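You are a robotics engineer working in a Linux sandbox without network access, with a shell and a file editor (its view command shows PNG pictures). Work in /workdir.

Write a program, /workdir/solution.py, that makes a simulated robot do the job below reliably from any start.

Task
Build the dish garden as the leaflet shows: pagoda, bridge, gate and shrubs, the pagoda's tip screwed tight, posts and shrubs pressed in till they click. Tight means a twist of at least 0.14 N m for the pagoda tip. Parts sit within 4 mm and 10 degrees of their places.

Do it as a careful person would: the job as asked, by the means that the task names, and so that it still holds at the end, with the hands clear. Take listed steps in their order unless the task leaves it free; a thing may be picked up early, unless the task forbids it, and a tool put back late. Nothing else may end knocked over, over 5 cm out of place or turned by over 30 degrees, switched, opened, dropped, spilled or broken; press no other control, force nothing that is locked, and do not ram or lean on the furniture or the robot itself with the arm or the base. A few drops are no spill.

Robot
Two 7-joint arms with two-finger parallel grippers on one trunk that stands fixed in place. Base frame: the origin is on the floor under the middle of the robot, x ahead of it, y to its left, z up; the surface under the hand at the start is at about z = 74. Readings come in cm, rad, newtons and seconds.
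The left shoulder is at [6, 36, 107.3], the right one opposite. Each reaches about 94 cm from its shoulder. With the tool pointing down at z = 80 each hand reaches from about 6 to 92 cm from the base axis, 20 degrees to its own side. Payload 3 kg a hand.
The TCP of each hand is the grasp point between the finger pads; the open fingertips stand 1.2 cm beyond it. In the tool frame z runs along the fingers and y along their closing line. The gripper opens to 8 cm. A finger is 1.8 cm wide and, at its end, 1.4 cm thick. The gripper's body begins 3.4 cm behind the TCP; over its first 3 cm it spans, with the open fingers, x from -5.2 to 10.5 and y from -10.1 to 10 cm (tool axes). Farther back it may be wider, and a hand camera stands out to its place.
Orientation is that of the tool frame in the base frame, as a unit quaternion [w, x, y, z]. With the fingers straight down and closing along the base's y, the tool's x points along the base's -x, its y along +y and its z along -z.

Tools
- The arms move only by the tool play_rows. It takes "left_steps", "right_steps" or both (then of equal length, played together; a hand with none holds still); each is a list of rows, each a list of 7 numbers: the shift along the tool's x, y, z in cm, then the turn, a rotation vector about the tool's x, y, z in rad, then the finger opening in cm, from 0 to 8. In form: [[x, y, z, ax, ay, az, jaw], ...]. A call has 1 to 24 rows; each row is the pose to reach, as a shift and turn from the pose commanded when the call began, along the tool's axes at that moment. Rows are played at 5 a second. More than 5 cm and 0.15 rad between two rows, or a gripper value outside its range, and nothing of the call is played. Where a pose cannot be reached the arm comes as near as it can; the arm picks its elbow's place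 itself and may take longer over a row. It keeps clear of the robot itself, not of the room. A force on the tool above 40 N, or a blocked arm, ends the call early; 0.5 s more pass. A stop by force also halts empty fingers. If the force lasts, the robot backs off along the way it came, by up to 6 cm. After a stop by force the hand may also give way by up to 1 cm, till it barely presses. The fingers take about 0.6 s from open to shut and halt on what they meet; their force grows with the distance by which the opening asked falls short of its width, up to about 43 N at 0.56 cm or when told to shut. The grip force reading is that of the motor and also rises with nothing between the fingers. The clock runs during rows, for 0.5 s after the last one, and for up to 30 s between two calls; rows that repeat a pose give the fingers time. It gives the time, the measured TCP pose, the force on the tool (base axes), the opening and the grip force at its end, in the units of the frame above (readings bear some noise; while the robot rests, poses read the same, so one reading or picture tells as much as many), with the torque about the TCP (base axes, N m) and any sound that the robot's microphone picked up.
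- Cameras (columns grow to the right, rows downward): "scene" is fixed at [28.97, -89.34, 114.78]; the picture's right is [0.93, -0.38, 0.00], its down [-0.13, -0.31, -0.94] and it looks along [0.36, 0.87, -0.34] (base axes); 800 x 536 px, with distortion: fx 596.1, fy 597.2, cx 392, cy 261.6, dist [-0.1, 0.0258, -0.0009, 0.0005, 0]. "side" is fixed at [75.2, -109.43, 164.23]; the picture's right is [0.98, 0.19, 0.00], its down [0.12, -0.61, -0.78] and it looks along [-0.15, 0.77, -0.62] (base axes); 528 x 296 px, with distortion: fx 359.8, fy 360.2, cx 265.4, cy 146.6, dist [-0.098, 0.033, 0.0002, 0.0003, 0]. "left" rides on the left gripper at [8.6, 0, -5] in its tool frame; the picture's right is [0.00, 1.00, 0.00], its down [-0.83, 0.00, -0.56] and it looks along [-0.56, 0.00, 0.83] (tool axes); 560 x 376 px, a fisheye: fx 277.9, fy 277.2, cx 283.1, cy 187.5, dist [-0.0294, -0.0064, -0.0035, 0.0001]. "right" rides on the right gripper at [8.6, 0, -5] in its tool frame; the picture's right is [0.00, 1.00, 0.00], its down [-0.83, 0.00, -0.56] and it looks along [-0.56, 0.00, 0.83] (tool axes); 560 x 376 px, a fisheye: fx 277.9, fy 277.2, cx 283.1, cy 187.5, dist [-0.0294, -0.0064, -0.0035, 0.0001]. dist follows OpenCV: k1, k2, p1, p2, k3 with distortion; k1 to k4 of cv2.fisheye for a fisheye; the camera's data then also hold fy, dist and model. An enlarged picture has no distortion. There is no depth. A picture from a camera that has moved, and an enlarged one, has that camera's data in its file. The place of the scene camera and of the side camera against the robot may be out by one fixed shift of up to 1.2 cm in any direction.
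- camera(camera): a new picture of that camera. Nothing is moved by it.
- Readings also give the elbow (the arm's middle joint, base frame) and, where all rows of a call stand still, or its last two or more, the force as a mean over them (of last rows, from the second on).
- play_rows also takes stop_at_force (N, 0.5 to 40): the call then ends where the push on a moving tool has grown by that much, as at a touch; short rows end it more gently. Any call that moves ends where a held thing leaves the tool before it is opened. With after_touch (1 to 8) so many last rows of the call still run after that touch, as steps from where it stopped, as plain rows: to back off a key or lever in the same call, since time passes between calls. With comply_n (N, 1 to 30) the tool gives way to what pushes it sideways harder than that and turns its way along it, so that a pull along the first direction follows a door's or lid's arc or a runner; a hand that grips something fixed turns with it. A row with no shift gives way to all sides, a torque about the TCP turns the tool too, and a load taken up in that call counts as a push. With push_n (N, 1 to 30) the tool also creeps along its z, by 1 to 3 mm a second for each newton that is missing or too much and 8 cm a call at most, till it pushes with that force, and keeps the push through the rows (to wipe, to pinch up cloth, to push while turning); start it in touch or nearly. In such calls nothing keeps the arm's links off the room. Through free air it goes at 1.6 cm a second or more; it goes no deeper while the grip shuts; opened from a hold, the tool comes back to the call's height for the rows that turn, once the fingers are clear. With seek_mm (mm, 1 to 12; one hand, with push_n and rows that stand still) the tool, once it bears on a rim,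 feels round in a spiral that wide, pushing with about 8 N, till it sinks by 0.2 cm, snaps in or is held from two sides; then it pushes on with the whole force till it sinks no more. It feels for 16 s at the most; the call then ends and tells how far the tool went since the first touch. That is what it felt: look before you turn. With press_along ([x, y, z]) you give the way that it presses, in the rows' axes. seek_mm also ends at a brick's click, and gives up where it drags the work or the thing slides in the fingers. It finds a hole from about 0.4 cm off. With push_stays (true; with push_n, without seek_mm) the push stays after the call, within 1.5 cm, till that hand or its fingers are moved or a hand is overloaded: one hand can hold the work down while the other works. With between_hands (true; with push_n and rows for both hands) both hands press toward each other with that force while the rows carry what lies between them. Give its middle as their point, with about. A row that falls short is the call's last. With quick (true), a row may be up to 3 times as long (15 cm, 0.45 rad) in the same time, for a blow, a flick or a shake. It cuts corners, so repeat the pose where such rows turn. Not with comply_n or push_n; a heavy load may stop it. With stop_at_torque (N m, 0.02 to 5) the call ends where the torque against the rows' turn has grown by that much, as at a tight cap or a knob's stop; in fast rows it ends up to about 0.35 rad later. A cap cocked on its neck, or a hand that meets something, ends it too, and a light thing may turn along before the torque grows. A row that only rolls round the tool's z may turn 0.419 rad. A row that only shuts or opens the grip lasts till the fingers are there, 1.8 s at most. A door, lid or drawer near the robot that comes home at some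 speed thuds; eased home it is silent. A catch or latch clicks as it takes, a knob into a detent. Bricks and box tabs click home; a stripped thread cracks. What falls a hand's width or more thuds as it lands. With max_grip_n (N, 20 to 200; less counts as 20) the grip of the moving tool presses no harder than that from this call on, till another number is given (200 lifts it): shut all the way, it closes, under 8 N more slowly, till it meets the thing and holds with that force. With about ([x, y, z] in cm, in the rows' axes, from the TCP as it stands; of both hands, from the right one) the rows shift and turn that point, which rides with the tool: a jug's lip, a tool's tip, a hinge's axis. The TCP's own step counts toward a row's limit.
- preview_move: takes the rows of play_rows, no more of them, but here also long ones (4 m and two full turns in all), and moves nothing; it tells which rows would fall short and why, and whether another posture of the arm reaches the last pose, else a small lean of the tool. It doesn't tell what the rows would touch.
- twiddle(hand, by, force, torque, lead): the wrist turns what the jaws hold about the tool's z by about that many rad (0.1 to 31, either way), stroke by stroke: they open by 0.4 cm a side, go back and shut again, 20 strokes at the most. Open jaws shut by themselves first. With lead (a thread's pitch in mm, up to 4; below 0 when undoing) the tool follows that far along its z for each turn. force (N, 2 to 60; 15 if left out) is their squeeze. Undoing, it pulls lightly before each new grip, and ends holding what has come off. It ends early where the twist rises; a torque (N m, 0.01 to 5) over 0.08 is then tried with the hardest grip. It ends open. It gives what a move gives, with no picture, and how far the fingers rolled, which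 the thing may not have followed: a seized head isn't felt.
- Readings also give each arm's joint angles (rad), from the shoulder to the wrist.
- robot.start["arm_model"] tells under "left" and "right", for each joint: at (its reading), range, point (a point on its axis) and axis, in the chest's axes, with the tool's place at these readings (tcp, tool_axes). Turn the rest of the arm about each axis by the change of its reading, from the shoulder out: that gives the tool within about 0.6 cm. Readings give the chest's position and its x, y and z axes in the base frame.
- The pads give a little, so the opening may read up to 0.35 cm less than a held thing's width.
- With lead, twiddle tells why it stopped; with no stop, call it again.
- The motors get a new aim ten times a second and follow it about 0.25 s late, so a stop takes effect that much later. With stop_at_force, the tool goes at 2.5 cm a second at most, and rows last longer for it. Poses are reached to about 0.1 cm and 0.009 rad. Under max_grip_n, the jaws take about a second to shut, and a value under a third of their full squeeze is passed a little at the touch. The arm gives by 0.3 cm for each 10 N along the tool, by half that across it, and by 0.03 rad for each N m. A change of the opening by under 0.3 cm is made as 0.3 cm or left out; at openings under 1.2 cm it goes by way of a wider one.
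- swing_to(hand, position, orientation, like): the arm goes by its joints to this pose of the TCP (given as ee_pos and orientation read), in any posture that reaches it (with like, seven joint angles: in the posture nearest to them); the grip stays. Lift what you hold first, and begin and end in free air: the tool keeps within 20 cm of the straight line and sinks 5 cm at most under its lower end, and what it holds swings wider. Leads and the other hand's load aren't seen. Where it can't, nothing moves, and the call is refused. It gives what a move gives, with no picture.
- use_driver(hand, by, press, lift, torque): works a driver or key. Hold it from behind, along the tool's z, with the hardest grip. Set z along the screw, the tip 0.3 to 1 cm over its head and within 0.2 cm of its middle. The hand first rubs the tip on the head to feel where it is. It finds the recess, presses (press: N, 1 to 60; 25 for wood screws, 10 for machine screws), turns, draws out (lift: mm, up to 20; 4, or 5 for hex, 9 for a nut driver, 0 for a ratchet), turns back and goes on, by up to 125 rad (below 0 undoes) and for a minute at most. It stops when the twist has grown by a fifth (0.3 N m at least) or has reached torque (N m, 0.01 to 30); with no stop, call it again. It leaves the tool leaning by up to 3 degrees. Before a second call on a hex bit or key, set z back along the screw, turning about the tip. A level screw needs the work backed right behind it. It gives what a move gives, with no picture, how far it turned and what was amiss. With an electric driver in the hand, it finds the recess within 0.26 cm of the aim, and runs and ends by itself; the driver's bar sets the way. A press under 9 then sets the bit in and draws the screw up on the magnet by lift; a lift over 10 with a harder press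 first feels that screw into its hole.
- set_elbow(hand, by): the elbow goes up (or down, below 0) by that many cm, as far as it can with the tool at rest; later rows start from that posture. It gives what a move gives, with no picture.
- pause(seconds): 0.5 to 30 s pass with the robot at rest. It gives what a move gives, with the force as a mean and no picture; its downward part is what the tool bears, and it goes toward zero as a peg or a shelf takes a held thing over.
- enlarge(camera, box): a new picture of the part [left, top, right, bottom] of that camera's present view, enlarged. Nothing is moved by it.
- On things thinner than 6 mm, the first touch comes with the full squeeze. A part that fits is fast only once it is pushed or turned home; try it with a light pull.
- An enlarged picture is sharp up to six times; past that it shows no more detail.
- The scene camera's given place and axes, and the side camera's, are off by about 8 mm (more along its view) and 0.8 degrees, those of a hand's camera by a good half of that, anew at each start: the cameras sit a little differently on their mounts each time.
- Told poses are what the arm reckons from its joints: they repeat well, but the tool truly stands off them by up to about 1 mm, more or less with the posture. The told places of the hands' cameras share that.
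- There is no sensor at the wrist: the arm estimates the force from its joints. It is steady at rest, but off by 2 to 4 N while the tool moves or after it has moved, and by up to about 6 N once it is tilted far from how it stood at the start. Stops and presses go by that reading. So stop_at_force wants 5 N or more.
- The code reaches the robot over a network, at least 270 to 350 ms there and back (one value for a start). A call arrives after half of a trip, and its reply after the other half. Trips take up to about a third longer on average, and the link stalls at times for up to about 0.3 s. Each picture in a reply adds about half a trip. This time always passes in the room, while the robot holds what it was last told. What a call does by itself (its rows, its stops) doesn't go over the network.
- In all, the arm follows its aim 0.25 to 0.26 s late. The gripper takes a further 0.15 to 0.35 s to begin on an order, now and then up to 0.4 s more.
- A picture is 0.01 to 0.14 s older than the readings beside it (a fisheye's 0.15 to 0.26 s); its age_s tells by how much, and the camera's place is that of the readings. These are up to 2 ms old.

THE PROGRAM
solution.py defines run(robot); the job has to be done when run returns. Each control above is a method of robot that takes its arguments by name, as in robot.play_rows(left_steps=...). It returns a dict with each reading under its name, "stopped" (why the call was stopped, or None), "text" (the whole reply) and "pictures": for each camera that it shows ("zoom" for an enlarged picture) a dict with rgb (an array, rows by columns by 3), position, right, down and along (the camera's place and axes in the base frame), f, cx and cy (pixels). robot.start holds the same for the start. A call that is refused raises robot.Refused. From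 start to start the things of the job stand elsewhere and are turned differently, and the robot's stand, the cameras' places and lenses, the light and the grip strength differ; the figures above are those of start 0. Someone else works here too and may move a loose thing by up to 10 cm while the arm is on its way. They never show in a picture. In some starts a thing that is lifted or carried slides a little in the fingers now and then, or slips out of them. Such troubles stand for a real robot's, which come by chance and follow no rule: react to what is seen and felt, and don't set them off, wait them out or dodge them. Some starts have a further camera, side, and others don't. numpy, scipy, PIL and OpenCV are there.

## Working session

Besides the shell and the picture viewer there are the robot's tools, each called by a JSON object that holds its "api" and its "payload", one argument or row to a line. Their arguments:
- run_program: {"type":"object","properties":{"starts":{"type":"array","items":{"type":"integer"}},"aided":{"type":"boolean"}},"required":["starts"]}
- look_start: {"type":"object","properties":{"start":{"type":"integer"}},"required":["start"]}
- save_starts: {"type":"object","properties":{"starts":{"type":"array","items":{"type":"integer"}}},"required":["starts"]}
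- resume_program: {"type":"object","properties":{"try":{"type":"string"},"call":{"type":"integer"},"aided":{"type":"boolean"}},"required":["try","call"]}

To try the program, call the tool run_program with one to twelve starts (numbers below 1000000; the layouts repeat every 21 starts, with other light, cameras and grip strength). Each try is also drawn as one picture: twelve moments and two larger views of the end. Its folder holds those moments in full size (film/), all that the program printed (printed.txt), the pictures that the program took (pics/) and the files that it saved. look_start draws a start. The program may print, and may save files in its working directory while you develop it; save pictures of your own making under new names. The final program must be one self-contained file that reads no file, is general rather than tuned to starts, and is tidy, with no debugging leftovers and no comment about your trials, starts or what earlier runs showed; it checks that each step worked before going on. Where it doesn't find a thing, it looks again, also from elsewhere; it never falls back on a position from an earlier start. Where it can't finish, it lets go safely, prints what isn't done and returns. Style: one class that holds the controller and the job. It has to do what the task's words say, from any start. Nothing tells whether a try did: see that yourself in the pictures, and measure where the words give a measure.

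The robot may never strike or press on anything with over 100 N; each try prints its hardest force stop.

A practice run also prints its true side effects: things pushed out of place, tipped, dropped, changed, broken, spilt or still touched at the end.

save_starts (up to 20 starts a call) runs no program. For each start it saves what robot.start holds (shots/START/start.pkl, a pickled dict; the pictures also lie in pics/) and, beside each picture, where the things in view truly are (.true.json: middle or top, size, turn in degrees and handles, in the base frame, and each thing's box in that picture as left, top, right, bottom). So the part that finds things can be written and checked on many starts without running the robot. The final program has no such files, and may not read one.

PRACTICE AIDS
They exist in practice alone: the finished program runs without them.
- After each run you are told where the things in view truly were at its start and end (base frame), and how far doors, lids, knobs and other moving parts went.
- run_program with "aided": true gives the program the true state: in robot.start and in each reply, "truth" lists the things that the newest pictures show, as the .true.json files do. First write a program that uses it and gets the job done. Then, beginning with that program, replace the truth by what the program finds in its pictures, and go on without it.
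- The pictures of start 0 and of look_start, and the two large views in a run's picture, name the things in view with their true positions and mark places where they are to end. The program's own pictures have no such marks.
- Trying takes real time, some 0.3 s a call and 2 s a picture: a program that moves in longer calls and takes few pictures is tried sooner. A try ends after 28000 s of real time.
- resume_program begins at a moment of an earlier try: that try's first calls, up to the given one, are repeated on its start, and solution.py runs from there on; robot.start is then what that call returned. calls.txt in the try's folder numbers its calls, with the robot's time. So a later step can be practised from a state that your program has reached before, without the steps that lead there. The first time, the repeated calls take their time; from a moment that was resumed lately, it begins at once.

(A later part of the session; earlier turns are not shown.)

{"api": "run_program", "payload": {
  "starts": [159,160,161,162,163,164,165,166,167,171,179],
  "aided": true
}}

```text
start 159: the program ran to its end; ended at 1970 s after 720 calls; force stops 0; side effects: none; picture: runs/052_start159/film.png
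truly, at the start (base frame, cm): garden dish middle [68.5, -4.7, 82.4], turned -92.0 degrees; pagoda plinth middle [63.8, -47.0, 75.7], turned 167.0 degrees; large roof middle [74.3, -52.8, 75.0], turned 132.0 degrees; large storey middle [47.9, -12.5, 74.9], turned 19.0 degrees; medium roof middle [88.9, -40.4, 74.9], turned 8.0 degrees; small storey middle [71.0, -38.1, 74.8], turned 156.0 degrees; small roof middle [57.4, -25.5, 74.8], turned 112.0 degrees; bridge railing middle [74.5, 33.0, 78.0], turned -90.0 degrees; bridge railing middle [74.5, 22.0, 78.0], turned -90.0 degrees; bridge deck middle [48.0, -1.9, 75.2], turned -140.0 degrees; gate lintel middle [47.6, 16.7, 74.7], turned -167.0 degrees; pagoda tip middle [47.5, -36.1, 75.1], turned 169.0 degrees; gate post middle [67.5, 31.5, 79.2], turned 90.0 degrees; gate post middle [67.5, 25.5, 79.2], turned 90.0 degrees; green shrub middle [74.4, 45.1, 75.9], turned -94.0 degrees; red shrub middle [91.3, 17.7, 75.9], turned -174.0 degrees
truly, at the end (base frame, cm): garden dish middle [68.5, -4.8, 82.4], turned -92.0 degrees; pagoda plinth middle [72.2, -13.4, 78.9], turned -92.0 degrees; large roof middle [72.1, -13.4, 81.6], turned -3.0 degrees; large storey middle [72.1, -13.4, 83.6], turned 87.0 degrees; medium roof middle [72.1, -13.4, 85.4], turned 87.0 degrees; small storey middle [72.2, -13.4, 87.2], turned 177.0 degrees; small roof middle [72.1, -13.4, 88.8], turned 178.0 degrees; bridge railing middle [66.8, -3.8, 80.2], turned -92.0 degrees; bridge railing middle [63.4, -3.5, 80.2], turned 88.0 degrees; bridge deck middle [65.1, -3.7, 78.4], turned -92.0 degrees; gate lintel middle [65.5, 5.4, 84.5], turned -92.0 degrees; pagoda tip middle [72.2, -13.4, 91.5], turned -94.0 degrees; gate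 post middle [62.4, 5.5, 80.5], turned -32.0 degrees; gate post middle [68.6, 5.2, 80.5], turned 27.0 degrees; green shrub middle [75.0, 5.0, 79.1], turned 13.0 degrees; red shrub middle [74.4, -3.0, 79.1], turned -161.0 degrees
Trying again: the medium roof slipped out of the fingers.
Trying again: the medium roof slipped out of the fingers.
Trying again: the small roof slipped out of the fingers.
Trying again: the railing slipped out of the fingers.
Trying again: the railing slipped out of the fingers.
Trying again: the red shrub may not lie as it was put down.
Trying again: the red shrub slipped out of the fingers.
Trying again: the post slipped out of the fingers.
The dish garden is built.
END t 1969.7 calls 720 real 2948

start 160: the program ran to its end; ended at 1927 s after 670 calls; force stops 1, the hardest at 52 N; side effects: none; picture: runs/052_start160/film.png
truly, at the start (base frame, cm): garden dish middle [65.7, -5.7, 82.4], turned -91.0 degrees; pagoda plinth middle [82.1, -33.1, 75.7], turned -20.0 degrees; large roof middle [75.5, -51.9, 75.0], turned -88.0 degrees; large storey middle [69.7, -26.8, 74.9], turned 21.0 degrees; medium roof middle [54.4, -34.7, 74.9], turned 26.0 degrees; small storey middle [64.5, -25.3, 74.8], turned -180.0 degrees; small roof middle [70.7, -35.7, 74.8], turned -81.0 degrees; bridge railing middle [73.8, 42.8, 78.0], turned -91.0 degrees; bridge railing middle [73.7, 31.8, 78.0], turned -91.0 degrees; bridge deck middle [48.1, -15.8, 75.2], turned -132.0 degrees; gate lintel middle [49.9, 20.6, 74.7], turned -55.0 degrees; pagoda tip middle [87.4, -23.1, 75.1], turned 174.0 degrees; gate post middle [66.8, 41.4, 79.2], turned 89.0 degrees; gate post middle [66.7, 35.4, 79.2], turned 89.0 degrees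; green shrub middle [62.3, 47.3, 76.1], turned -76.0 degrees; red shrub middle [88.9, 33.7, 75.9], turned -1.0 degrees
truly, at the end (base frame, cm): garden dish middle [65.7, -5.7, 82.4], turned -91.0 degrees; pagoda plinth middle [69.6, -14.2, 78.9], turned 179.0 degrees; large roof middle [69.6, -14.2, 81.6], turned 89.0 degrees; large storey middle [69.6, -14.2, 83.6], turned 179.0 degrees; medium roof middle [69.6, -14.2, 85.4], turned 89.0 degrees; small storey middle [69.6, -14.2, 87.2], turned -91.0 degrees; small roof middle [69.6, -14.3, 88.8], turned -90.0 degrees; bridge railing middle [60.6, -4.6, 80.2], turned 89.0 degrees; bridge railing middle [64.1, -4.7, 80.2], turned 89.0 degrees; bridge deck middle [62.3, -4.6, 78.4], turned 89.0 degrees; gate lintel middle [62.3, 4.3, 84.5], turned -91.0 degrees; pagoda tip middle [69.6, -14.2, 91.5], turned 1.0 degrees; gate post middle [59.2, 4.4, 80.5], turned 178.0 degrees; gate post middle [65.4, 4.3, 80.5], turned 149.0 degrees; green shrub middle [71.8, 4.2, 79.1], turned -160.0 degrees; red shrub middle [71.5, -3.8, 79.1], turned -31.0 degrees
Trying again: the large storey slipped out of the fingers.
Trying again: the large storey is no longer where it was.
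Trying again: the medium roof slipped out of the fingers.
Trying again: the tip slipped out of the fingers.
Trying again: the deck slipped out of the fingers.
Trying again: the deck was not caught.
Trying again: the railing slipped out of the fingers.
Trying again: the green shrub slipped out of the fingers.
Trying again: the green shrub was not caught.
The dish garden is built.
END t 1926.5 calls 670 real 2938

start 161: the program ran to its end; ended at 1796 s after 668 calls; force stops 0; side effects: none; picture: runs/052_start161/film.png
truly, at the start (base frame, cm): garden dish middle [72.5, -9.1, 82.4], turned -92.0 degrees; pagoda plinth middle [76.4, -37.5, 75.7], turned 4.0 degrees; large roof middle [84.2, -39.4, 75.0], turned -20.0 degrees; large storey middle [56.1, -42.2, 74.9], turned -129.0 degrees; medium roof middle [49.0, -31.2, 74.9], turned -161.0 degrees; small storey middle [59.4, -30.8, 74.8], turned 177.0 degrees; small roof middle [68.4, -54.8, 74.8], turned 131.0 degrees; bridge railing middle [74.5, 28.0, 78.0], turned -90.0 degrees; bridge railing middle [74.5, 17.0, 78.0], turned -90.0 degrees; bridge deck middle [44.9, -13.2, 75.2], turned -167.0 degrees; gate lintel middle [49.0, 27.5, 74.7], turned 173.0 degrees; pagoda tip middle [53.7, -22.1, 75.1], turned -176.0 degrees; gate post middle [67.5, 26.5, 79.2], turned 90.0 degrees; gate post middle [67.5, 20.5, 79.2], turned 90.0 degrees; green shrub middle [85.8, 32.7, 76.3], turned 98.0 degrees; red shrub middle [64.7, 40.0, 75.9], turned -122.0 degrees
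truly, at the end (base frame, cm): garden dish middle [72.4, -9.2, 82.4], turned -92.0 degrees; pagoda plinth middle [76.1, -17.8, 78.9], turned 178.0 degrees; large roof middle [76.1, -17.8, 81.6], turned -2.0 degrees; large storey middle [76.1, -17.8, 83.6], turned -1.0 degrees; medium roof middle [76.1, -17.8, 85.4], turned -92.0 degrees; small storey middle [76.2, -17.8, 87.2], turned 88.0 degrees; small roof middle [76.1, -17.8, 88.8], turned 88.0 degrees; bridge railing middle [67.2, -7.9, 80.2], turned -92.0 degrees; bridge railing middle [70.6, -8.1, 80.2], turned 88.0 degrees; bridge deck middle [68.9, -8.0, 78.4], turned -92.0 degrees; gate lintel middle [69.4, 0.9, 84.5], turned -92.0 degrees; pagoda tip middle [76.2, -17.8, 91.5], turned -124.0 degrees; gate post middle [72.4, 0.9, 80.5], turned -62.0 degrees; gate post middle [66.2, 1.1, 80.5], turned 44.0 degrees; green shrub middle [78.8, 0.6, 79.1], turned 13.0 degrees; red shrub middle [78.3, -7.3, 79.1], turned -2.0 degrees
Trying again: the large roof slipped out of the fingers.
Trying again: the large storey slipped out of the fingers.
Trying again: the small roof slipped out of the fingers.
Trying again: the tip slipped out of the fingers.
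Trying again: the deck slipped out of the fingers.
Trying again: the railing slipped out of the fingers.
Trying again: the lintel slipped out of the fingers.
The dish garden is built.
END t 1795.8 calls 668 real 2518

start 162: the program ran to its end; ended at 3018 s after 834 calls; force stops 0; side effects: none; picture: runs/052_start162/film.png
truly, at the start (base frame, cm): garden dish middle [72.6, -5.4, 82.4], turned -94.0 degrees; pagoda plinth middle [76.0, -43.7, 75.7], turned -91.0 degrees; large roof middle [46.3, -31.4, 75.0], turned -153.0 degrees; large storey middle [54.3, -38.6, 74.9], turned -58.0 degrees; medium roof middle [78.0, -33.6, 74.9], turned 89.0 degrees; small storey middle [57.5, -44.1, 74.8], turned 68.0 degrees; small roof middle [86.0, -36.8, 74.8], turned 148.0 degrees; bridge railing middle [74.5, 28.0, 78.0], turned -90.0 degrees; bridge railing middle [74.5, 17.0, 78.0], turned -90.0 degrees; bridge deck middle [50.1, 10.6, 75.2], turned 168.0 degrees; gate lintel middle [55.0, 21.1, 74.7], turned -132.0 degrees; pagoda tip middle [65.7, -27.6, 75.1], turned 89.0 degrees; gate post middle [67.5, 26.5, 79.2], turned 90.0 degrees; gate post middle [67.5, 20.5, 79.2], turned 90.0 degrees; green shrub middle [92.9, 32.7, 75.9], turned 15.0 degrees; red shrub middle [59.3, 30.6, 75.9], turned 48.0 degrees
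truly, at the end (base frame, cm): garden dish middle [72.6, -5.4, 82.4], turned -94.0 degrees; pagoda plinth middle [76.0, -14.2, 78.9], turned -94.0 degrees; large roof middle [75.9, -14.2, 81.6], turned 86.0 degrees; large storey middle [75.9, -14.2, 83.6], turned 176.0 degrees; medium roof middle [75.9, -14.2, 85.4], turned 86.0 degrees; small storey middle [76.0, -14.2, 87.2], turned 176.0 degrees; small roof middle [75.9, -14.2, 88.8], turned -4.0 degrees; bridge railing middle [70.8, -4.4, 80.2], turned -95.0 degrees; bridge railing middle [70.6, 10.0, 76.0], turned -4.0 degrees; bridge deck middle [69.1, -4.3, 78.4], turned 86.0 degrees; gate lintel middle [50.1, 23.0, 74.7], turned -163.0 degrees; pagoda tip middle [75.9, -14.2, 91.5], turned -108.0 degrees; gate post middle [56.9, 27.7, 79.2], turned 79.0 degrees; gate post middle [55.8, 21.8, 79.2], turned 91.0 degrees; green shrub middle [92.9, 32.7, 75.9], turned 15.0 degrees; red shrub middle [51.9, 31.4, 75.9], turned 79.0 degrees
Trying again: the large roof is no longer where it was.
Trying again: the medium roof slipped out of the fingers.
Trying again: the small roof slipped out of the fingers.
Trying again: the deck slipped out of the fingers.
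Trying again: the railing slipped out of the fingers.
Trying again: the railing did not follow the fingers.
Trying again: the railing can't be found.
Trying again: the railing can't be found.
Trying again: the railing can't be found.
Trying again: the railing can't be found.
Trying again: the railing can't be found.
Trace debug abort at railing
END t 3016.9 calls 834 real 4631

start 163: the program ran to its end; ended at 1886 s after 676 calls; force stops 0; side effects: none; picture: runs/052_start163/film.png
truly, at the start (base frame, cm): garden dish middle [72.2, 7.8, 82.4], turned -87.0 degrees; pagoda plinth middle [67.8, -23.4, 75.7], turned -118.0 degrees; large roof middle [84.1, -24.0, 75.0], turned 179.0 degrees; large storey middle [54.0, -23.0, 74.9], turned -32.0 degrees; medium roof middle [59.5, -15.0, 74.9], turned -175.0 degrees; small storey middle [64.7, -38.7, 74.8], turned -155.0 degrees; small roof middle [67.3, -16.2, 74.8], turned -79.0 degrees; bridge railing middle [75.2, 45.3, 78.0], turned -90.0 degrees; bridge railing middle [75.3, 34.3, 78.0], turned -90.0 degrees; bridge deck middle [45.5, 7.6, 75.2], turned -104.0 degrees; gate lintel middle [50.1, 31.5, 74.7], turned -40.0 degrees; pagoda tip middle [79.7, -12.4, 75.1], turned 120.0 degrees; gate post middle [68.2, 43.8, 79.2], turned 90.0 degrees; gate post middle [68.3, 37.8, 79.2], turned 90.0 degrees; green shrub middle [94.5, 33.5, 75.9], turned 26.0 degrees; red shrub middle [58.9, 53.3, 75.9], turned -150.0 degrees
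truly, at the end (base frame, cm): garden dish middle [72.2, 7.8, 82.4], turned -87.0 degrees; pagoda plinth middle [76.6, -0.6, 78.9], turned -177.0 degrees; large roof middle [76.6, -0.5, 81.6], turned -177.0 degrees; large storey middle [76.6, -0.5, 83.6], turned -87.0 degrees; medium roof middle [76.6, -0.5, 85.4], turned -177.0 degrees; small storey middle [76.6, -0.5, 87.2], turned 92.0 degrees; small roof middle [76.5, -0.5, 88.8], turned 2.0 degrees; bridge railing middle [70.2, 8.5, 80.2], turned -88.0 degrees; bridge railing middle [66.8, 8.4, 80.2], turned -87.0 degrees; bridge deck middle [68.5, 8.5, 78.4], turned -87.0 degrees; gate lintel middle [68.1, 17.6, 84.5], turned -87.0 degrees; pagoda tip middle [76.6, -0.5, 91.5], turned 134.0 degrees; gate post middle [71.3, 17.8, 80.5], turned -101.0 degrees; gate post middle [65.1, 17.5, 80.5], turned 109.0 degrees; green shrub middle [67.2, -3.3, 79.1], turned 50.0 degrees; red shrub middle [77.9, 10.1, 79.1], turned -48.0 degrees
Trying again: the deck slipped out of the fingers.
Trying again: the railing slipped out of the fingers.
Trying again: the red shrub slipped out of the fingers.
Trying again: the green shrub slipped out of the fingers.
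Trying again: the post slipped out of the fingers.
Trying again: the lintel slipped out of the fingers.
The dish garden is built.
END t 1886.2 calls 676 real 3044

start 164: the program ran to its end; ended at 1645 s after 577 calls; force stops 0; side effects: none; picture: runs/052_start164/film.png
truly, at the start (base frame, cm): garden dish middle [70.7, -12.1, 82.4], turned -91.0 degrees; pagoda plinth middle [70.9, -36.5, 75.7], turned 32.0 degrees; large roof middle [75.0, -47.9, 75.0], turned 31.0 degrees; large storey middle [61.2, -44.7, 74.9], turned 27.0 degrees; medium roof middle [44.9, -22.2, 74.9], turned -166.0 degrees; small storey middle [57.9, -52.4, 74.8], turned -16.0 degrees; small roof middle [62.1, -31.6, 74.8], turned -5.0 degrees; bridge railing middle [70.9, 24.4, 78.0], turned -83.0 degrees; bridge railing middle [72.2, 13.4, 78.0], turned -83.0 degrees; bridge deck middle [50.8, 12.8, 75.2], turned 100.0 degrees; gate lintel middle [51.8, -10.0, 74.7], turned -38.0 degrees; pagoda tip middle [88.6, -36.2, 75.1], turned -106.0 degrees; gate post middle [64.1, 22.0, 79.2], turned 97.0 degrees; gate post middle [64.8, 16.1, 79.2], turned 97.0 degrees; green shrub middle [91.1, 32.2, 75.9], turned -27.0 degrees; red shrub middle [45.9, 26.1, 75.9], turned 97.0 degrees
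truly, at the end (base frame, cm): garden dish middle [70.7, -12.1, 82.4], turned -91.0 degrees; pagoda plinth middle [74.6, -20.6, 78.9], turned 89.0 degrees; large roof middle [74.6, -20.6, 81.6], turned 0.0 degrees; large storey middle [74.6, -20.6, 83.6], turned 89.0 degrees; medium roof middle [74.6, -20.6, 85.4], turned -91.0 degrees; small storey middle [74.6, -20.6, 87.2], turned 90.0 degrees; small roof middle [74.6, -20.6, 88.8], turned -91.0 degrees; bridge railing middle [65.5, -11.0, 80.2], turned -90.0 degrees; bridge railing middle [68.8, -11.0, 80.2], turned 89.0 degrees; bridge deck middle [67.2, -11.0, 78.4], turned 89.0 degrees; gate lintel middle [67.4, -2.0, 84.5], turned 89.0 degrees; pagoda tip middle [74.6, -20.6, 91.5], turned 49.0 degrees; gate post middle [64.2, -2.0, 80.5], turned 30.0 degrees; gate post middle [70.4, -2.1, 80.5], turned 29.0 degrees; green shrub middle [65.1, -22.8, 79.1], turned 89.0 degrees; red shrub middle [76.5, -10.1, 79.1], turned -1.0 degrees
Trying again: the plinth slipped out of the fingers.
Trying again: the medium roof slipped out of the fingers.
Trying again: the deck slipped out of the fingers.
Trying again: the lintel slipped out of the fingers.
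The dish garden is built.
END t 1645.1 calls 577 real 2605

start 165: the program ran to its end; ended at 2669 s after 868 calls; force stops 0; side effects: none; picture: runs/052_start165/film.png
truly, at the start (base frame, cm): garden dish middle [71.4, 4.0, 82.4], turned -88.0 degrees; pagoda plinth middle [74.6, -43.5, 75.7], turned -97.0 degrees; large roof middle [83.7, -28.0, 75.0], turned 173.0 degrees; large storey middle [62.0, -15.8, 74.9], turned -101.0 degrees; medium roof middle [69.8, -30.7, 74.9], turned -11.0 degrees; small storey middle [44.5, -13.6, 74.8], turned -23.0 degrees; small roof middle [61.5, -23.2, 74.8], turned 155.0 degrees; bridge railing middle [74.5, 38.0, 78.0], turned -90.0 degrees; bridge railing middle [74.5, 27.0, 78.0], turned -90.0 degrees; bridge deck middle [52.5, 1.9, 75.2], turned 180.0 degrees; gate lintel middle [89.5, 32.0, 74.7], turned -163.0 degrees; pagoda tip middle [75.9, -20.7, 75.1], turned -30.0 degrees; gate post middle [67.5, 36.5, 79.2], turned 90.0 degrees; gate post middle [67.5, 30.5, 79.2], turned 90.0 degrees; green shrub middle [91.6, 44.1, 75.9], turned -12.0 degrees; red shrub middle [55.4, 44.0, 75.9], turned -64.0 degrees
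truly, at the end (base frame, cm): garden dish middle [71.4, 4.0, 82.4], turned -88.0 degrees; pagoda plinth middle [75.7, -4.3, 78.9], turned 92.0 degrees; large roof middle [75.7, -4.3, 81.6], turned -88.0 degrees; large storey middle [75.7, -4.3, 83.6], turned 92.0 degrees; medium roof middle [75.7, -4.3, 85.4], turned -178.0 degrees; small storey middle [75.7, -4.3, 87.2], turned 2.0 degrees; small roof middle [75.7, -4.3, 88.8], turned 2.0 degrees; bridge railing middle [69.6, 5.0, 80.2], turned -88.0 degrees; bridge railing middle [67.0, 6.0, 79.7], turned 101.0 degrees; bridge deck middle [67.8, 4.9, 78.4], turned -88.0 degrees; gate lintel middle [89.5, 32.0, 74.7], turned -163.0 degrees; pagoda tip middle [75.7, -4.3, 91.5], turned -137.0 degrees; gate post middle [67.6, 36.5, 79.2], turned 90.0 degrees; gate post middle [67.6, 30.5, 79.2], turned 90.0 degrees; green shrub middle [91.6, 44.1, 75.9], turned -12.0 degrees; red shrub middle [55.4, 44.0, 75.9], turned -64.0 degrees
Trying again: the plinth slipped out of the fingers.
Trying again: the large roof slipped out of the fingers.
Trying again: the large storey slipped out of the fingers.
Trying again: the medium roof slipped out of the fingers.
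Trying again: the medium roof slipped out of the fingers.
Trying again: the small storey slipped out of the fingers.
Trying again: the small roof slipped out of the fingers.
Trying again: the tip needs another grip.
Trying again: the railing slipped out of the fingers.
Trying again: the railing slipped out of the fingers.
Trying again: the railing is not in its place.
Trying again: the railing can't be found.
Trying again: the railing can't be found.
Trying again: the railing can't be found.
Trying again: the railing can't be found.
Trace debug abort at railing
END t 2668.1 calls 868 real 3801

start 166: the program ran to its end; ended at 1955 s after 691 calls; force stops 0; side effects: none; picture: runs/052_start166/film.png
truly, at the start (base frame, cm): garden dish middle [72.0, 0.5, 82.4], turned -91.0 degrees; pagoda plinth middle [75.8, -33.5, 75.7], turned 165.0 degrees; large roof middle [79.0, -43.5, 75.0], turned -38.0 degrees; large storey middle [45.2, -11.0, 74.9], turned 104.0 degrees; medium roof middle [72.0, -25.0, 74.9], turned 85.0 degrees; small storey middle [70.4, -18.7, 74.8], turned 109.0 degrees; small roof middle [65.8, -38.2, 74.8], turned 25.0 degrees; bridge railing middle [74.5, 38.0, 78.0], turned -90.0 degrees; bridge railing middle [74.5, 27.0, 78.0], turned -90.0 degrees; bridge deck middle [50.3, 0.0, 75.2], turned 152.0 degrees; gate lintel middle [49.4, 14.0, 74.7], turned 158.0 degrees; pagoda tip middle [59.4, -20.3, 75.1], turned -35.0 degrees; gate post middle [67.5, 36.5, 79.2], turned 90.0 degrees; gate post middle [67.5, 30.5, 79.2], turned 90.0 degrees; green shrub middle [91.2, 46.4, 75.9], turned 2.0 degrees; red shrub middle [70.2, 19.2, 75.9], turned -112.0 degrees
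truly, at the end (base frame, cm): garden dish middle [72.0, 0.5, 82.4], turned -91.0 degrees; pagoda plinth middle [75.9, -8.1, 78.9], turned -1.0 degrees; large roof middle [75.8, -8.1, 81.6], turned -1.0 degrees; large storey middle [75.9, -8.2, 83.6], turned -92.0 degrees; medium roof middle [75.9, -8.2, 85.4], turned -91.0 degrees; small storey middle [75.8, -8.2, 87.2], turned 89.0 degrees; small roof middle [75.8, -8.2, 88.8], turned -92.0 degrees; bridge railing middle [66.8, 1.5, 80.2], turned -91.0 degrees; bridge railing middle [70.2, 1.5, 80.2], turned 89.0 degrees; bridge deck middle [68.5, 1.5, 78.4], turned -91.0 degrees; gate lintel middle [68.8, 10.6, 84.5], turned -91.0 degrees; pagoda tip middle [75.8, -8.1, 91.5], turned 43.0 degrees; gate post middle [65.7, 10.6, 80.5], turned 133.0 degrees; gate post middle [71.9, 10.5, 80.5], turned 44.0 degrees; green shrub middle [66.3, -10.2, 79.1], turned 104.0 degrees; red shrub middle [77.9, 2.3, 79.1], turned -16.0 degrees
Trying again: the large roof slipped out of the fingers.
Trying again: the large roof is no longer where it was.
Trying again: the medium roof slipped out of the fingers.
Trying again: the medium roof needs another grip.
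Trying again: the small storey is no longer where it was.
Trying again: the small storey slipped out of the fingers.
Trying again: the small roof slipped out of the fingers.
Trying again: the place for the tip does not show where it was.
Trying again: the railing slipped out of the fingers.
Trying again: the railing slipped out of the fingers.
Trying again: the green shrub slipped out of the fingers.
The dish garden is built.
END t 1955.2 calls 691 real 2855

start 167: the program ran to its end; ended at 1583 s after 592 calls; force stops 0; side effects: none; picture: runs/052_start167/film.png
truly, at the start (base frame, cm): garden dish middle [71.6, 2.7, 82.4], turned -89.0 degrees; pagoda plinth middle [71.6, -27.2, 75.7], turned 100.0 degrees; large roof middle [48.9, -27.9, 75.0], turned -113.0 degrees; large storey middle [54.1, -20.3, 74.9], turned -113.0 degrees; medium roof middle [49.1, -11.1, 74.9], turned -126.0 degrees; small storey middle [92.0, -36.0, 74.8], turned -38.0 degrees; small roof middle [79.3, -35.6, 74.8], turned 74.0 degrees; bridge railing middle [64.3, 41.4, 78.0], turned -93.0 degrees; bridge railing middle [63.7, 30.5, 78.0], turned -93.0 degrees; bridge deck middle [50.6, 2.3, 75.2], turned -102.0 degrees; gate lintel middle [41.3, 7.2, 74.7], turned -42.0 degrees; pagoda tip middle [57.1, -7.9, 75.1], turned 110.0 degrees; gate post middle [57.2, 40.3, 79.2], turned 87.0 degrees; gate post middle [56.9, 34.3, 79.2], turned 87.0 degrees; green shrub middle [78.8, 38.8, 75.9], turned -76.0 degrees; red shrub middle [90.0, 31.0, 75.9], turned 0.0 degrees
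truly, at the end (base frame, cm): garden dish middle [71.6, 2.7, 82.4], turned -90.0 degrees; pagoda plinth middle [75.6, -5.8, 78.9], turned 90.0 degrees; large roof middle [75.6, -5.8, 81.6], turned 180.0 degrees; large storey middle [75.6, -5.8, 83.6], turned 90.0 degrees; medium roof middle [75.6, -5.8, 85.4], turned 90.0 degrees; small storey middle [75.7, -5.8, 87.2], turned 0.0 degrees; small roof middle [75.6, -5.8, 88.8], turned -89.0 degrees; bridge railing middle [66.3, 3.7, 80.2], turned -89.0 degrees; bridge railing middle [69.7, 3.7, 80.2], turned 91.0 degrees; bridge deck middle [68.0, 3.6, 78.4], turned -89.0 degrees; gate lintel middle [68.0, 12.7, 84.5], turned -89.0 degrees; pagoda tip middle [75.6, -5.8, 91.5], turned 107.0 degrees; gate post middle [71.1, 12.7, 80.5], turned 151.0 degrees; gate post middle [64.9, 12.6, 80.5], turned 125.0 degrees; green shrub middle [77.5, 12.7, 79.1], turned 16.0 degrees; red shrub middle [77.4, 4.7, 79.1], turned -14.0 degrees
Trying again: the medium roof slipped out of the fingers.
Trying again: the railing slipped out of the fingers.
Trying again: the green shrub slipped out of the fingers.
Trying again: the green shrub has turned in the fingers.
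Trying again: the post slipped out of the fingers.
Trying again: the lintel slipped out of the fingers.
The dish garden is built.
END t 1583.1 calls 592 real 2233

start 171: the program ran to its end; ended at 2440 s after 534 calls; force stops 0; side effects: none; picture: runs/052_start171/film.png
truly, at the start (base frame, cm): garden dish middle [60.0, 1.0, 82.4], turned 178.0 degrees; pagoda plinth middle [91.5, -28.5, 75.7], turned -115.0 degrees; large roof middle [82.7, -40.3, 75.0], turned -90.0 degrees; large storey middle [64.4, -14.4, 74.9], turned 123.0 degrees; medium roof middle [73.6, -25.5, 74.9], turned -20.0 degrees; small storey middle [65.7, -26.9, 74.8], turned -104.0 degrees; small roof middle [52.0, -19.4, 74.8], turned -61.0 degrees; bridge railing middle [76.4, 41.1, 78.0], turned -68.0 degrees; bridge railing middle [80.4, 30.9, 78.0], turned -68.0 degrees; bridge deck middle [53.9, -31.0, 75.2], turned 88.0 degrees; gate lintel middle [51.4, 24.6, 74.7], turned -127.0 degrees; pagoda tip middle [73.7, -13.7, 75.1], turned -178.0 degrees; gate post middle [70.4, 37.1, 79.2], turned 112.0 degrees; gate post middle [72.6, 31.5, 79.2], turned 112.0 degrees; green shrub middle [53.1, 37.3, 75.9], turned -67.0 degrees; red shrub middle [71.8, 24.3, 76.3], turned -81.0 degrees
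truly, at the end (base frame, cm): garden dish middle [60.0, 1.0, 82.4], turned 178.0 degrees; pagoda plinth middle [55.4, -15.6, 75.7], turned -24.0 degrees; large roof middle [82.7, -40.3, 75.0], turned -90.0 degrees; large storey middle [64.4, -14.4, 74.9], turned 123.0 degrees; medium roof middle [73.6, -25.5, 74.9], turned -20.0 degrees; small storey middle [65.7, -26.9, 74.8], turned -104.0 degrees; small roof middle [51.8, -20.1, 74.8], turned -64.0 degrees; bridge railing middle [76.4, 41.1, 78.0], turned -68.0 degrees; bridge railing middle [80.4, 30.9, 78.0], turned -68.0 degrees; bridge deck middle [53.9, -31.0, 75.2], turned 88.0 degrees; gate lintel middle [51.4, 24.6, 74.7], turned -127.0 degrees; pagoda tip middle [73.7, -13.7, 75.1], turned -178.0 degrees; gate post middle [70.4, 37.1, 79.2], turned 112.0 degrees; gate post middle [72.6, 31.5, 79.2], turned 112.0 degrees; green shrub middle [53.1, 37.3, 75.9], turned -67.0 degrees; red shrub middle [71.8, 24.3, 76.3], turned -81.0 degrees
Trying again: the plinth may not lie as it was put down.
Trying again: the plinth slipped out of the fingers.
Trying again: the plinth can't be found.
Trying again: the plinth can't be found.
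Trying again: the plinth can't be found.
Trying again: the plinth can't be found.
Trace debug abort at plinth
END t 2438.8 calls 534 real 4179

start 179: the program ran to its end; ended at 1860 s after 648 calls; force stops 0; side effects: none; picture: runs/052_start179/film.png
truly, at the start (base frame, cm): garden dish middle [76.4, -1.1, 82.4], turned 98.0 degrees; pagoda plinth middle [55.0, -43.3, 75.7], turned -153.0 degrees; large roof middle [83.6, -23.9, 75.0], turned -177.0 degrees; large storey middle [80.1, -33.1, 74.9], turned -90.0 degrees; medium roof middle [71.7, -22.4, 74.9], turned -129.0 degrees; small storey middle [64.8, -21.8, 74.8], turned 8.0 degrees; small roof middle [90.2, -34.8, 74.8], turned 37.0 degrees; bridge railing middle [87.8, 33.6, 78.0], turned -91.0 degrees; bridge railing middle [87.7, 22.6, 78.0], turned -91.0 degrees; bridge deck middle [51.7, -22.9, 75.2], turned -130.0 degrees; gate lintel middle [50.1, -10.8, 74.7], turned -42.0 degrees; pagoda tip middle [59.7, -5.0, 75.1], turned -139.0 degrees; gate post middle [80.8, 32.2, 79.2], turned 89.0 degrees; gate post middle [80.7, 26.2, 79.2], turned 89.0 degrees; green shrub middle [83.4, 39.5, 76.3], turned 170.0 degrees; red shrub middle [70.0, 33.7, 75.9], turned 169.0 degrees
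truly, at the end (base frame, cm): garden dish middle [76.4, -1.1, 82.4], turned 98.0 degrees; pagoda plinth middle [71.2, 6.8, 78.9], turned 98.0 degrees; large roof middle [71.3, 6.8, 81.6], turned -82.0 degrees; large storey middle [71.2, 6.8, 83.6], turned 98.0 degrees; medium roof middle [71.3, 6.8, 85.4], turned -172.0 degrees; small storey middle [71.2, 6.8, 87.2], turned -172.0 degrees; small roof middle [71.2, 6.7, 88.8], turned 8.0 degrees; bridge railing middle [80.6, 10.9, 77.4], turned -33.0 degrees; bridge railing middle [78.2, -2.0, 80.2], turned 98.0 degrees; bridge deck middle [79.9, -1.7, 78.4], turned 98.0 degrees; gate lintel middle [50.1, -10.8, 74.7], turned -42.0 degrees; pagoda tip middle [71.2, 6.8, 91.5], turned -26.0 degrees; gate post middle [80.8, 32.2, 79.2], turned 89.0 degrees; gate post middle [80.7, 26.2, 79.2], turned 89.0 degrees; green shrub middle [83.4, 39.5, 76.3], turned 170.0 degrees; red shrub middle [70.0, 33.7, 75.9], turned 169.0 degrees
Trying again: the tip slipped out of the fingers.
Trying again: the left hand did not get to its place.
Trying again: the deck slipped out of the fingers.
Trying again: the railing does not go in.
Trying again: the railing slipped out of the fingers.
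Trying again: the railing was not caught.
Trace debug abort at railing
END t 1859.8 calls 648 real 3089
```

```bash
cd /workdir && ls && wc -l p?_*.py && cat lg.sh tx.sh
```

```text
ba.py
ba2.py
build.py
dev.py
dishviews.pkl
e1.py
e10.py
e11.py
e2.py
e3.py
e4.py
e5.py
e6.py
e7.py
e8.py
e9.py
eye0.pkl
fake.py
lg.sh
lib0.py
log.txt
m1.py
m2.py
m3.py
m4.py
mkres.py
mont.py
o1.txt
o2.txt
off.py
old
ortho.py
p1_geometry.py
p2_shapes.py
p3_vision.py
p4_arm.py
p5_kinds.py
p6_finder.py
p7_job.py
pics
pr.sh
runs
shots
sk.py
solution.py
start0
sub.py
t1.py
t10.py
t11.py
t12.py
t13.py
t14.py
t15.py
t16.py
t17.py
t18.py
t19.py
t2.py
t20.py
t21.py
t22.py
t23.py
t24.py
t25.py
t26.py
t27.py
t28.py
t3.py
t30.py
t31.py
t32.py
t33.py
t34.py
t35.py
t36.py
t37.py
t38.py
t39.py
t4.py
t41.py
t42.py
t43.py
t44.py
t45.py
t46.py
t47.py
t48.py
t49.py
t5.py
t50.py
t51.py
t52.py
t53.py
t54.py
t55.py
t56.py
t57.py
t58.py
t59.py
t6.py
t60.py
t61.py
t7.py
t8.py
t9.py
t_clear.py
text.txt
tr.py
tx.sh
v
why.py
x_a.py
x_b.py
x_const.py
x_core.py
x_drop.py
x_g.py
x_h.py
x_kin.py
x_log.py
x_res.py
x_survey.py
zk.py
   103 p1_geometry.py
   155 p2_shapes.py
   238 p3_vision.py
   181 p4_arm.py
   249 p5_kinds.py
   244 p6_finder.py
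  1051 p7_job.py
  2221 total
#!/bin/bash
# lg.sh RUN from to [filter-out]
grep -v "ident #" runs/$1/log.txt | sed 's/np.float64//g; s/  */ /g; s/\[ /[/g; s/ \]/]/g; s/\([[ -]\)0\.\([0-9]\)/\1.\2/g' | sed -n "/$2/,/$3/p" | grep -vE "${4:-^XXX}" | cut -c1-150 | head -${5:-60}
#!/bin/bash
# tx.sh RUN from to hand : one line per call
awk -v a=$2 -v b=$3 -v h=$4 '/^#/{n=substr($1,2)+0;p=(n>=a&&n<=b); if(p) printf "\n%s",$0; next} p&&($1==h"_ee_pos:"||$1==h"_force:"||$1==h"_gripper_width:"){ $1="";printf "%s",$0} p&&/stopped|heard/{printf " | %s",substr($0,1,70)}' runs/$1/text.txt | sed 's/play_rows//; s/stop_at_force/saf/' | cut -c1-190; echo
```

```bash
cd /workdir && ls runs | tail -15 && grep -n "    def " p7_*.py
```

```text
051_start155
051_start156
051_start157
051_start158
052_start159
052_start160
052_start161
052_start162
052_start163
052_start164
052_start165
052_start166
052_start167
052_start171
052_start179
14:    def __init__(self, robot):
34:    def read(self, reply):
49:    def lose(self, thing, why, fell=False):
55:    def call(self, control, **arguments):
61:    def play(self, hand, poses, jaw=None, **options):
75:    def go(self, hand, T, step=3.5, jaw=None, **options):
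78:    def approach(self, hand, P):
89:    def rise(self, hand, by):
92:    def back_off(self, hand):
99:    def settle(self, hand, T):
105:    def set_jaw(self, hand, jaw, **options):
108:    def other(self, hand):
113:    def fixtures(self):
117:    def thing_boxes(self, *skip):
121:    def parts_at(self, kind, T):
124:    def obstacles(self, *skip):
128:    def arm_boxes(self, hand, T=None):
134:    def arm_room(self, hand, joints, obstacles, far=3.0):
139:    def floors(self, point, doubt):
147:    def loose(self, name=None):
151:    def base(self, step):
158:    def goal(self, step):
161:    def aim(self, step):
168:    def rate(self, hand, poses, widths, skip, rise):
193:    def find_path(self, hand, start, joints, target, then=(), room=-np.inf):
221:    def paths_via(self, hand, waypoints, target, then):
227:    def way(self, hand, target, then=()):
239:    def go_back(self, hand):
245:    def withdraw(self, hand):
252:    def travel(self, hand, target, then=(), jaw=None):
266:    def raise_elbow(self, hand):
270:    def turn_ahead(self, hand, target):
275:    def unwind(self, hand):
285:    def aimed(self, hand, point, spin, tilt, distance):
290:    def park(self, hand, work, kind, T):
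317:    def make_room(self, hand, T):
322:    def watch(self, hand, point, spin, tilt, distance):
333:    def view_of(self, hand, picture, skip):
340:    def photo(self, hand, *skip):
343:    def zoom(self, hand, point, radius, *skip):
353:    def close_up(self, hand, point, radius, *skip):
359:    def lookouts(self):
366:    def lookouts_near(self, point):
376:    def look_out(self, hand, T):
385:    def find_fixtures(self, views):
391:    def survey(self):
411:    def calibrate_cameras(self):
426:    def confirm(self, hand, thing):
444:    def find_parts(self):
461:    def doubtful(self):
464:    def examine(self, hand, view, uv, colour):
490:    def find_rack_parts(self):
501:    def move_dish(self, T):
507:    def close_views(self, hand, step, thing, T):
537:    def tool_in(self, hand, views):
541:    def measure_held(self, hand, views):
568:    def seatings(self, hand, thing, step, grips):
577:    def free_spots(self, thing, count):
589:    def resting_places(self, thing, step):
602:    def plan_seat(self, thing, step, hand, grips, cost):
607:    def plan_rest(self, thing, step, hand, grips, cost):
616:    def plan_hand_over(self, thing, step, hand, grips, cost):
636:    def drag_ways(self, thing):
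649:    def plan_drag(self, thing):
660:    def usable(self, hand, thing, grips):
666:    def starts(self, thing):
676:    def rough_start(self, hand, thing):
691:    def plan(self, thing, step):
707:    def opening(self, T, width, thing):
713:    def pick(self, hand, thing, grip):
733:    def close_on(self, hand, thing, grip):
745:    def drag(self, hand, thing, P, end):
759:    def hand_over(self, giver, P, take):
777:    def release(self, hand):
784:    def lay_down(self, hand, P):
795:    def line_up(self, hand, step, aside):
811:    def lower(self, hand, P, entry):
827:    def seek(self, hand, P, entry, home):
839:    def press(self, hand):
849:    def seat(self, hand, step, P):
871:    def inspect(self, hand, step, thing):
881:    def sits(self, step, T):
886:    def check(self, hand, step):
906:    def reach_down(self, thing, height, jaw):
916:    def push_home(self, step):
926:    def tighten(self, step):
948:    def review(self):
953:    def recover(self, step):
966:    def finish(self, step):
978:    def advance(self, step):
1016:    def put_down(self):
1027:    def clear_hands(self):
1032:    def attempt(self, action, *arguments):
1040:    def build(self):
```

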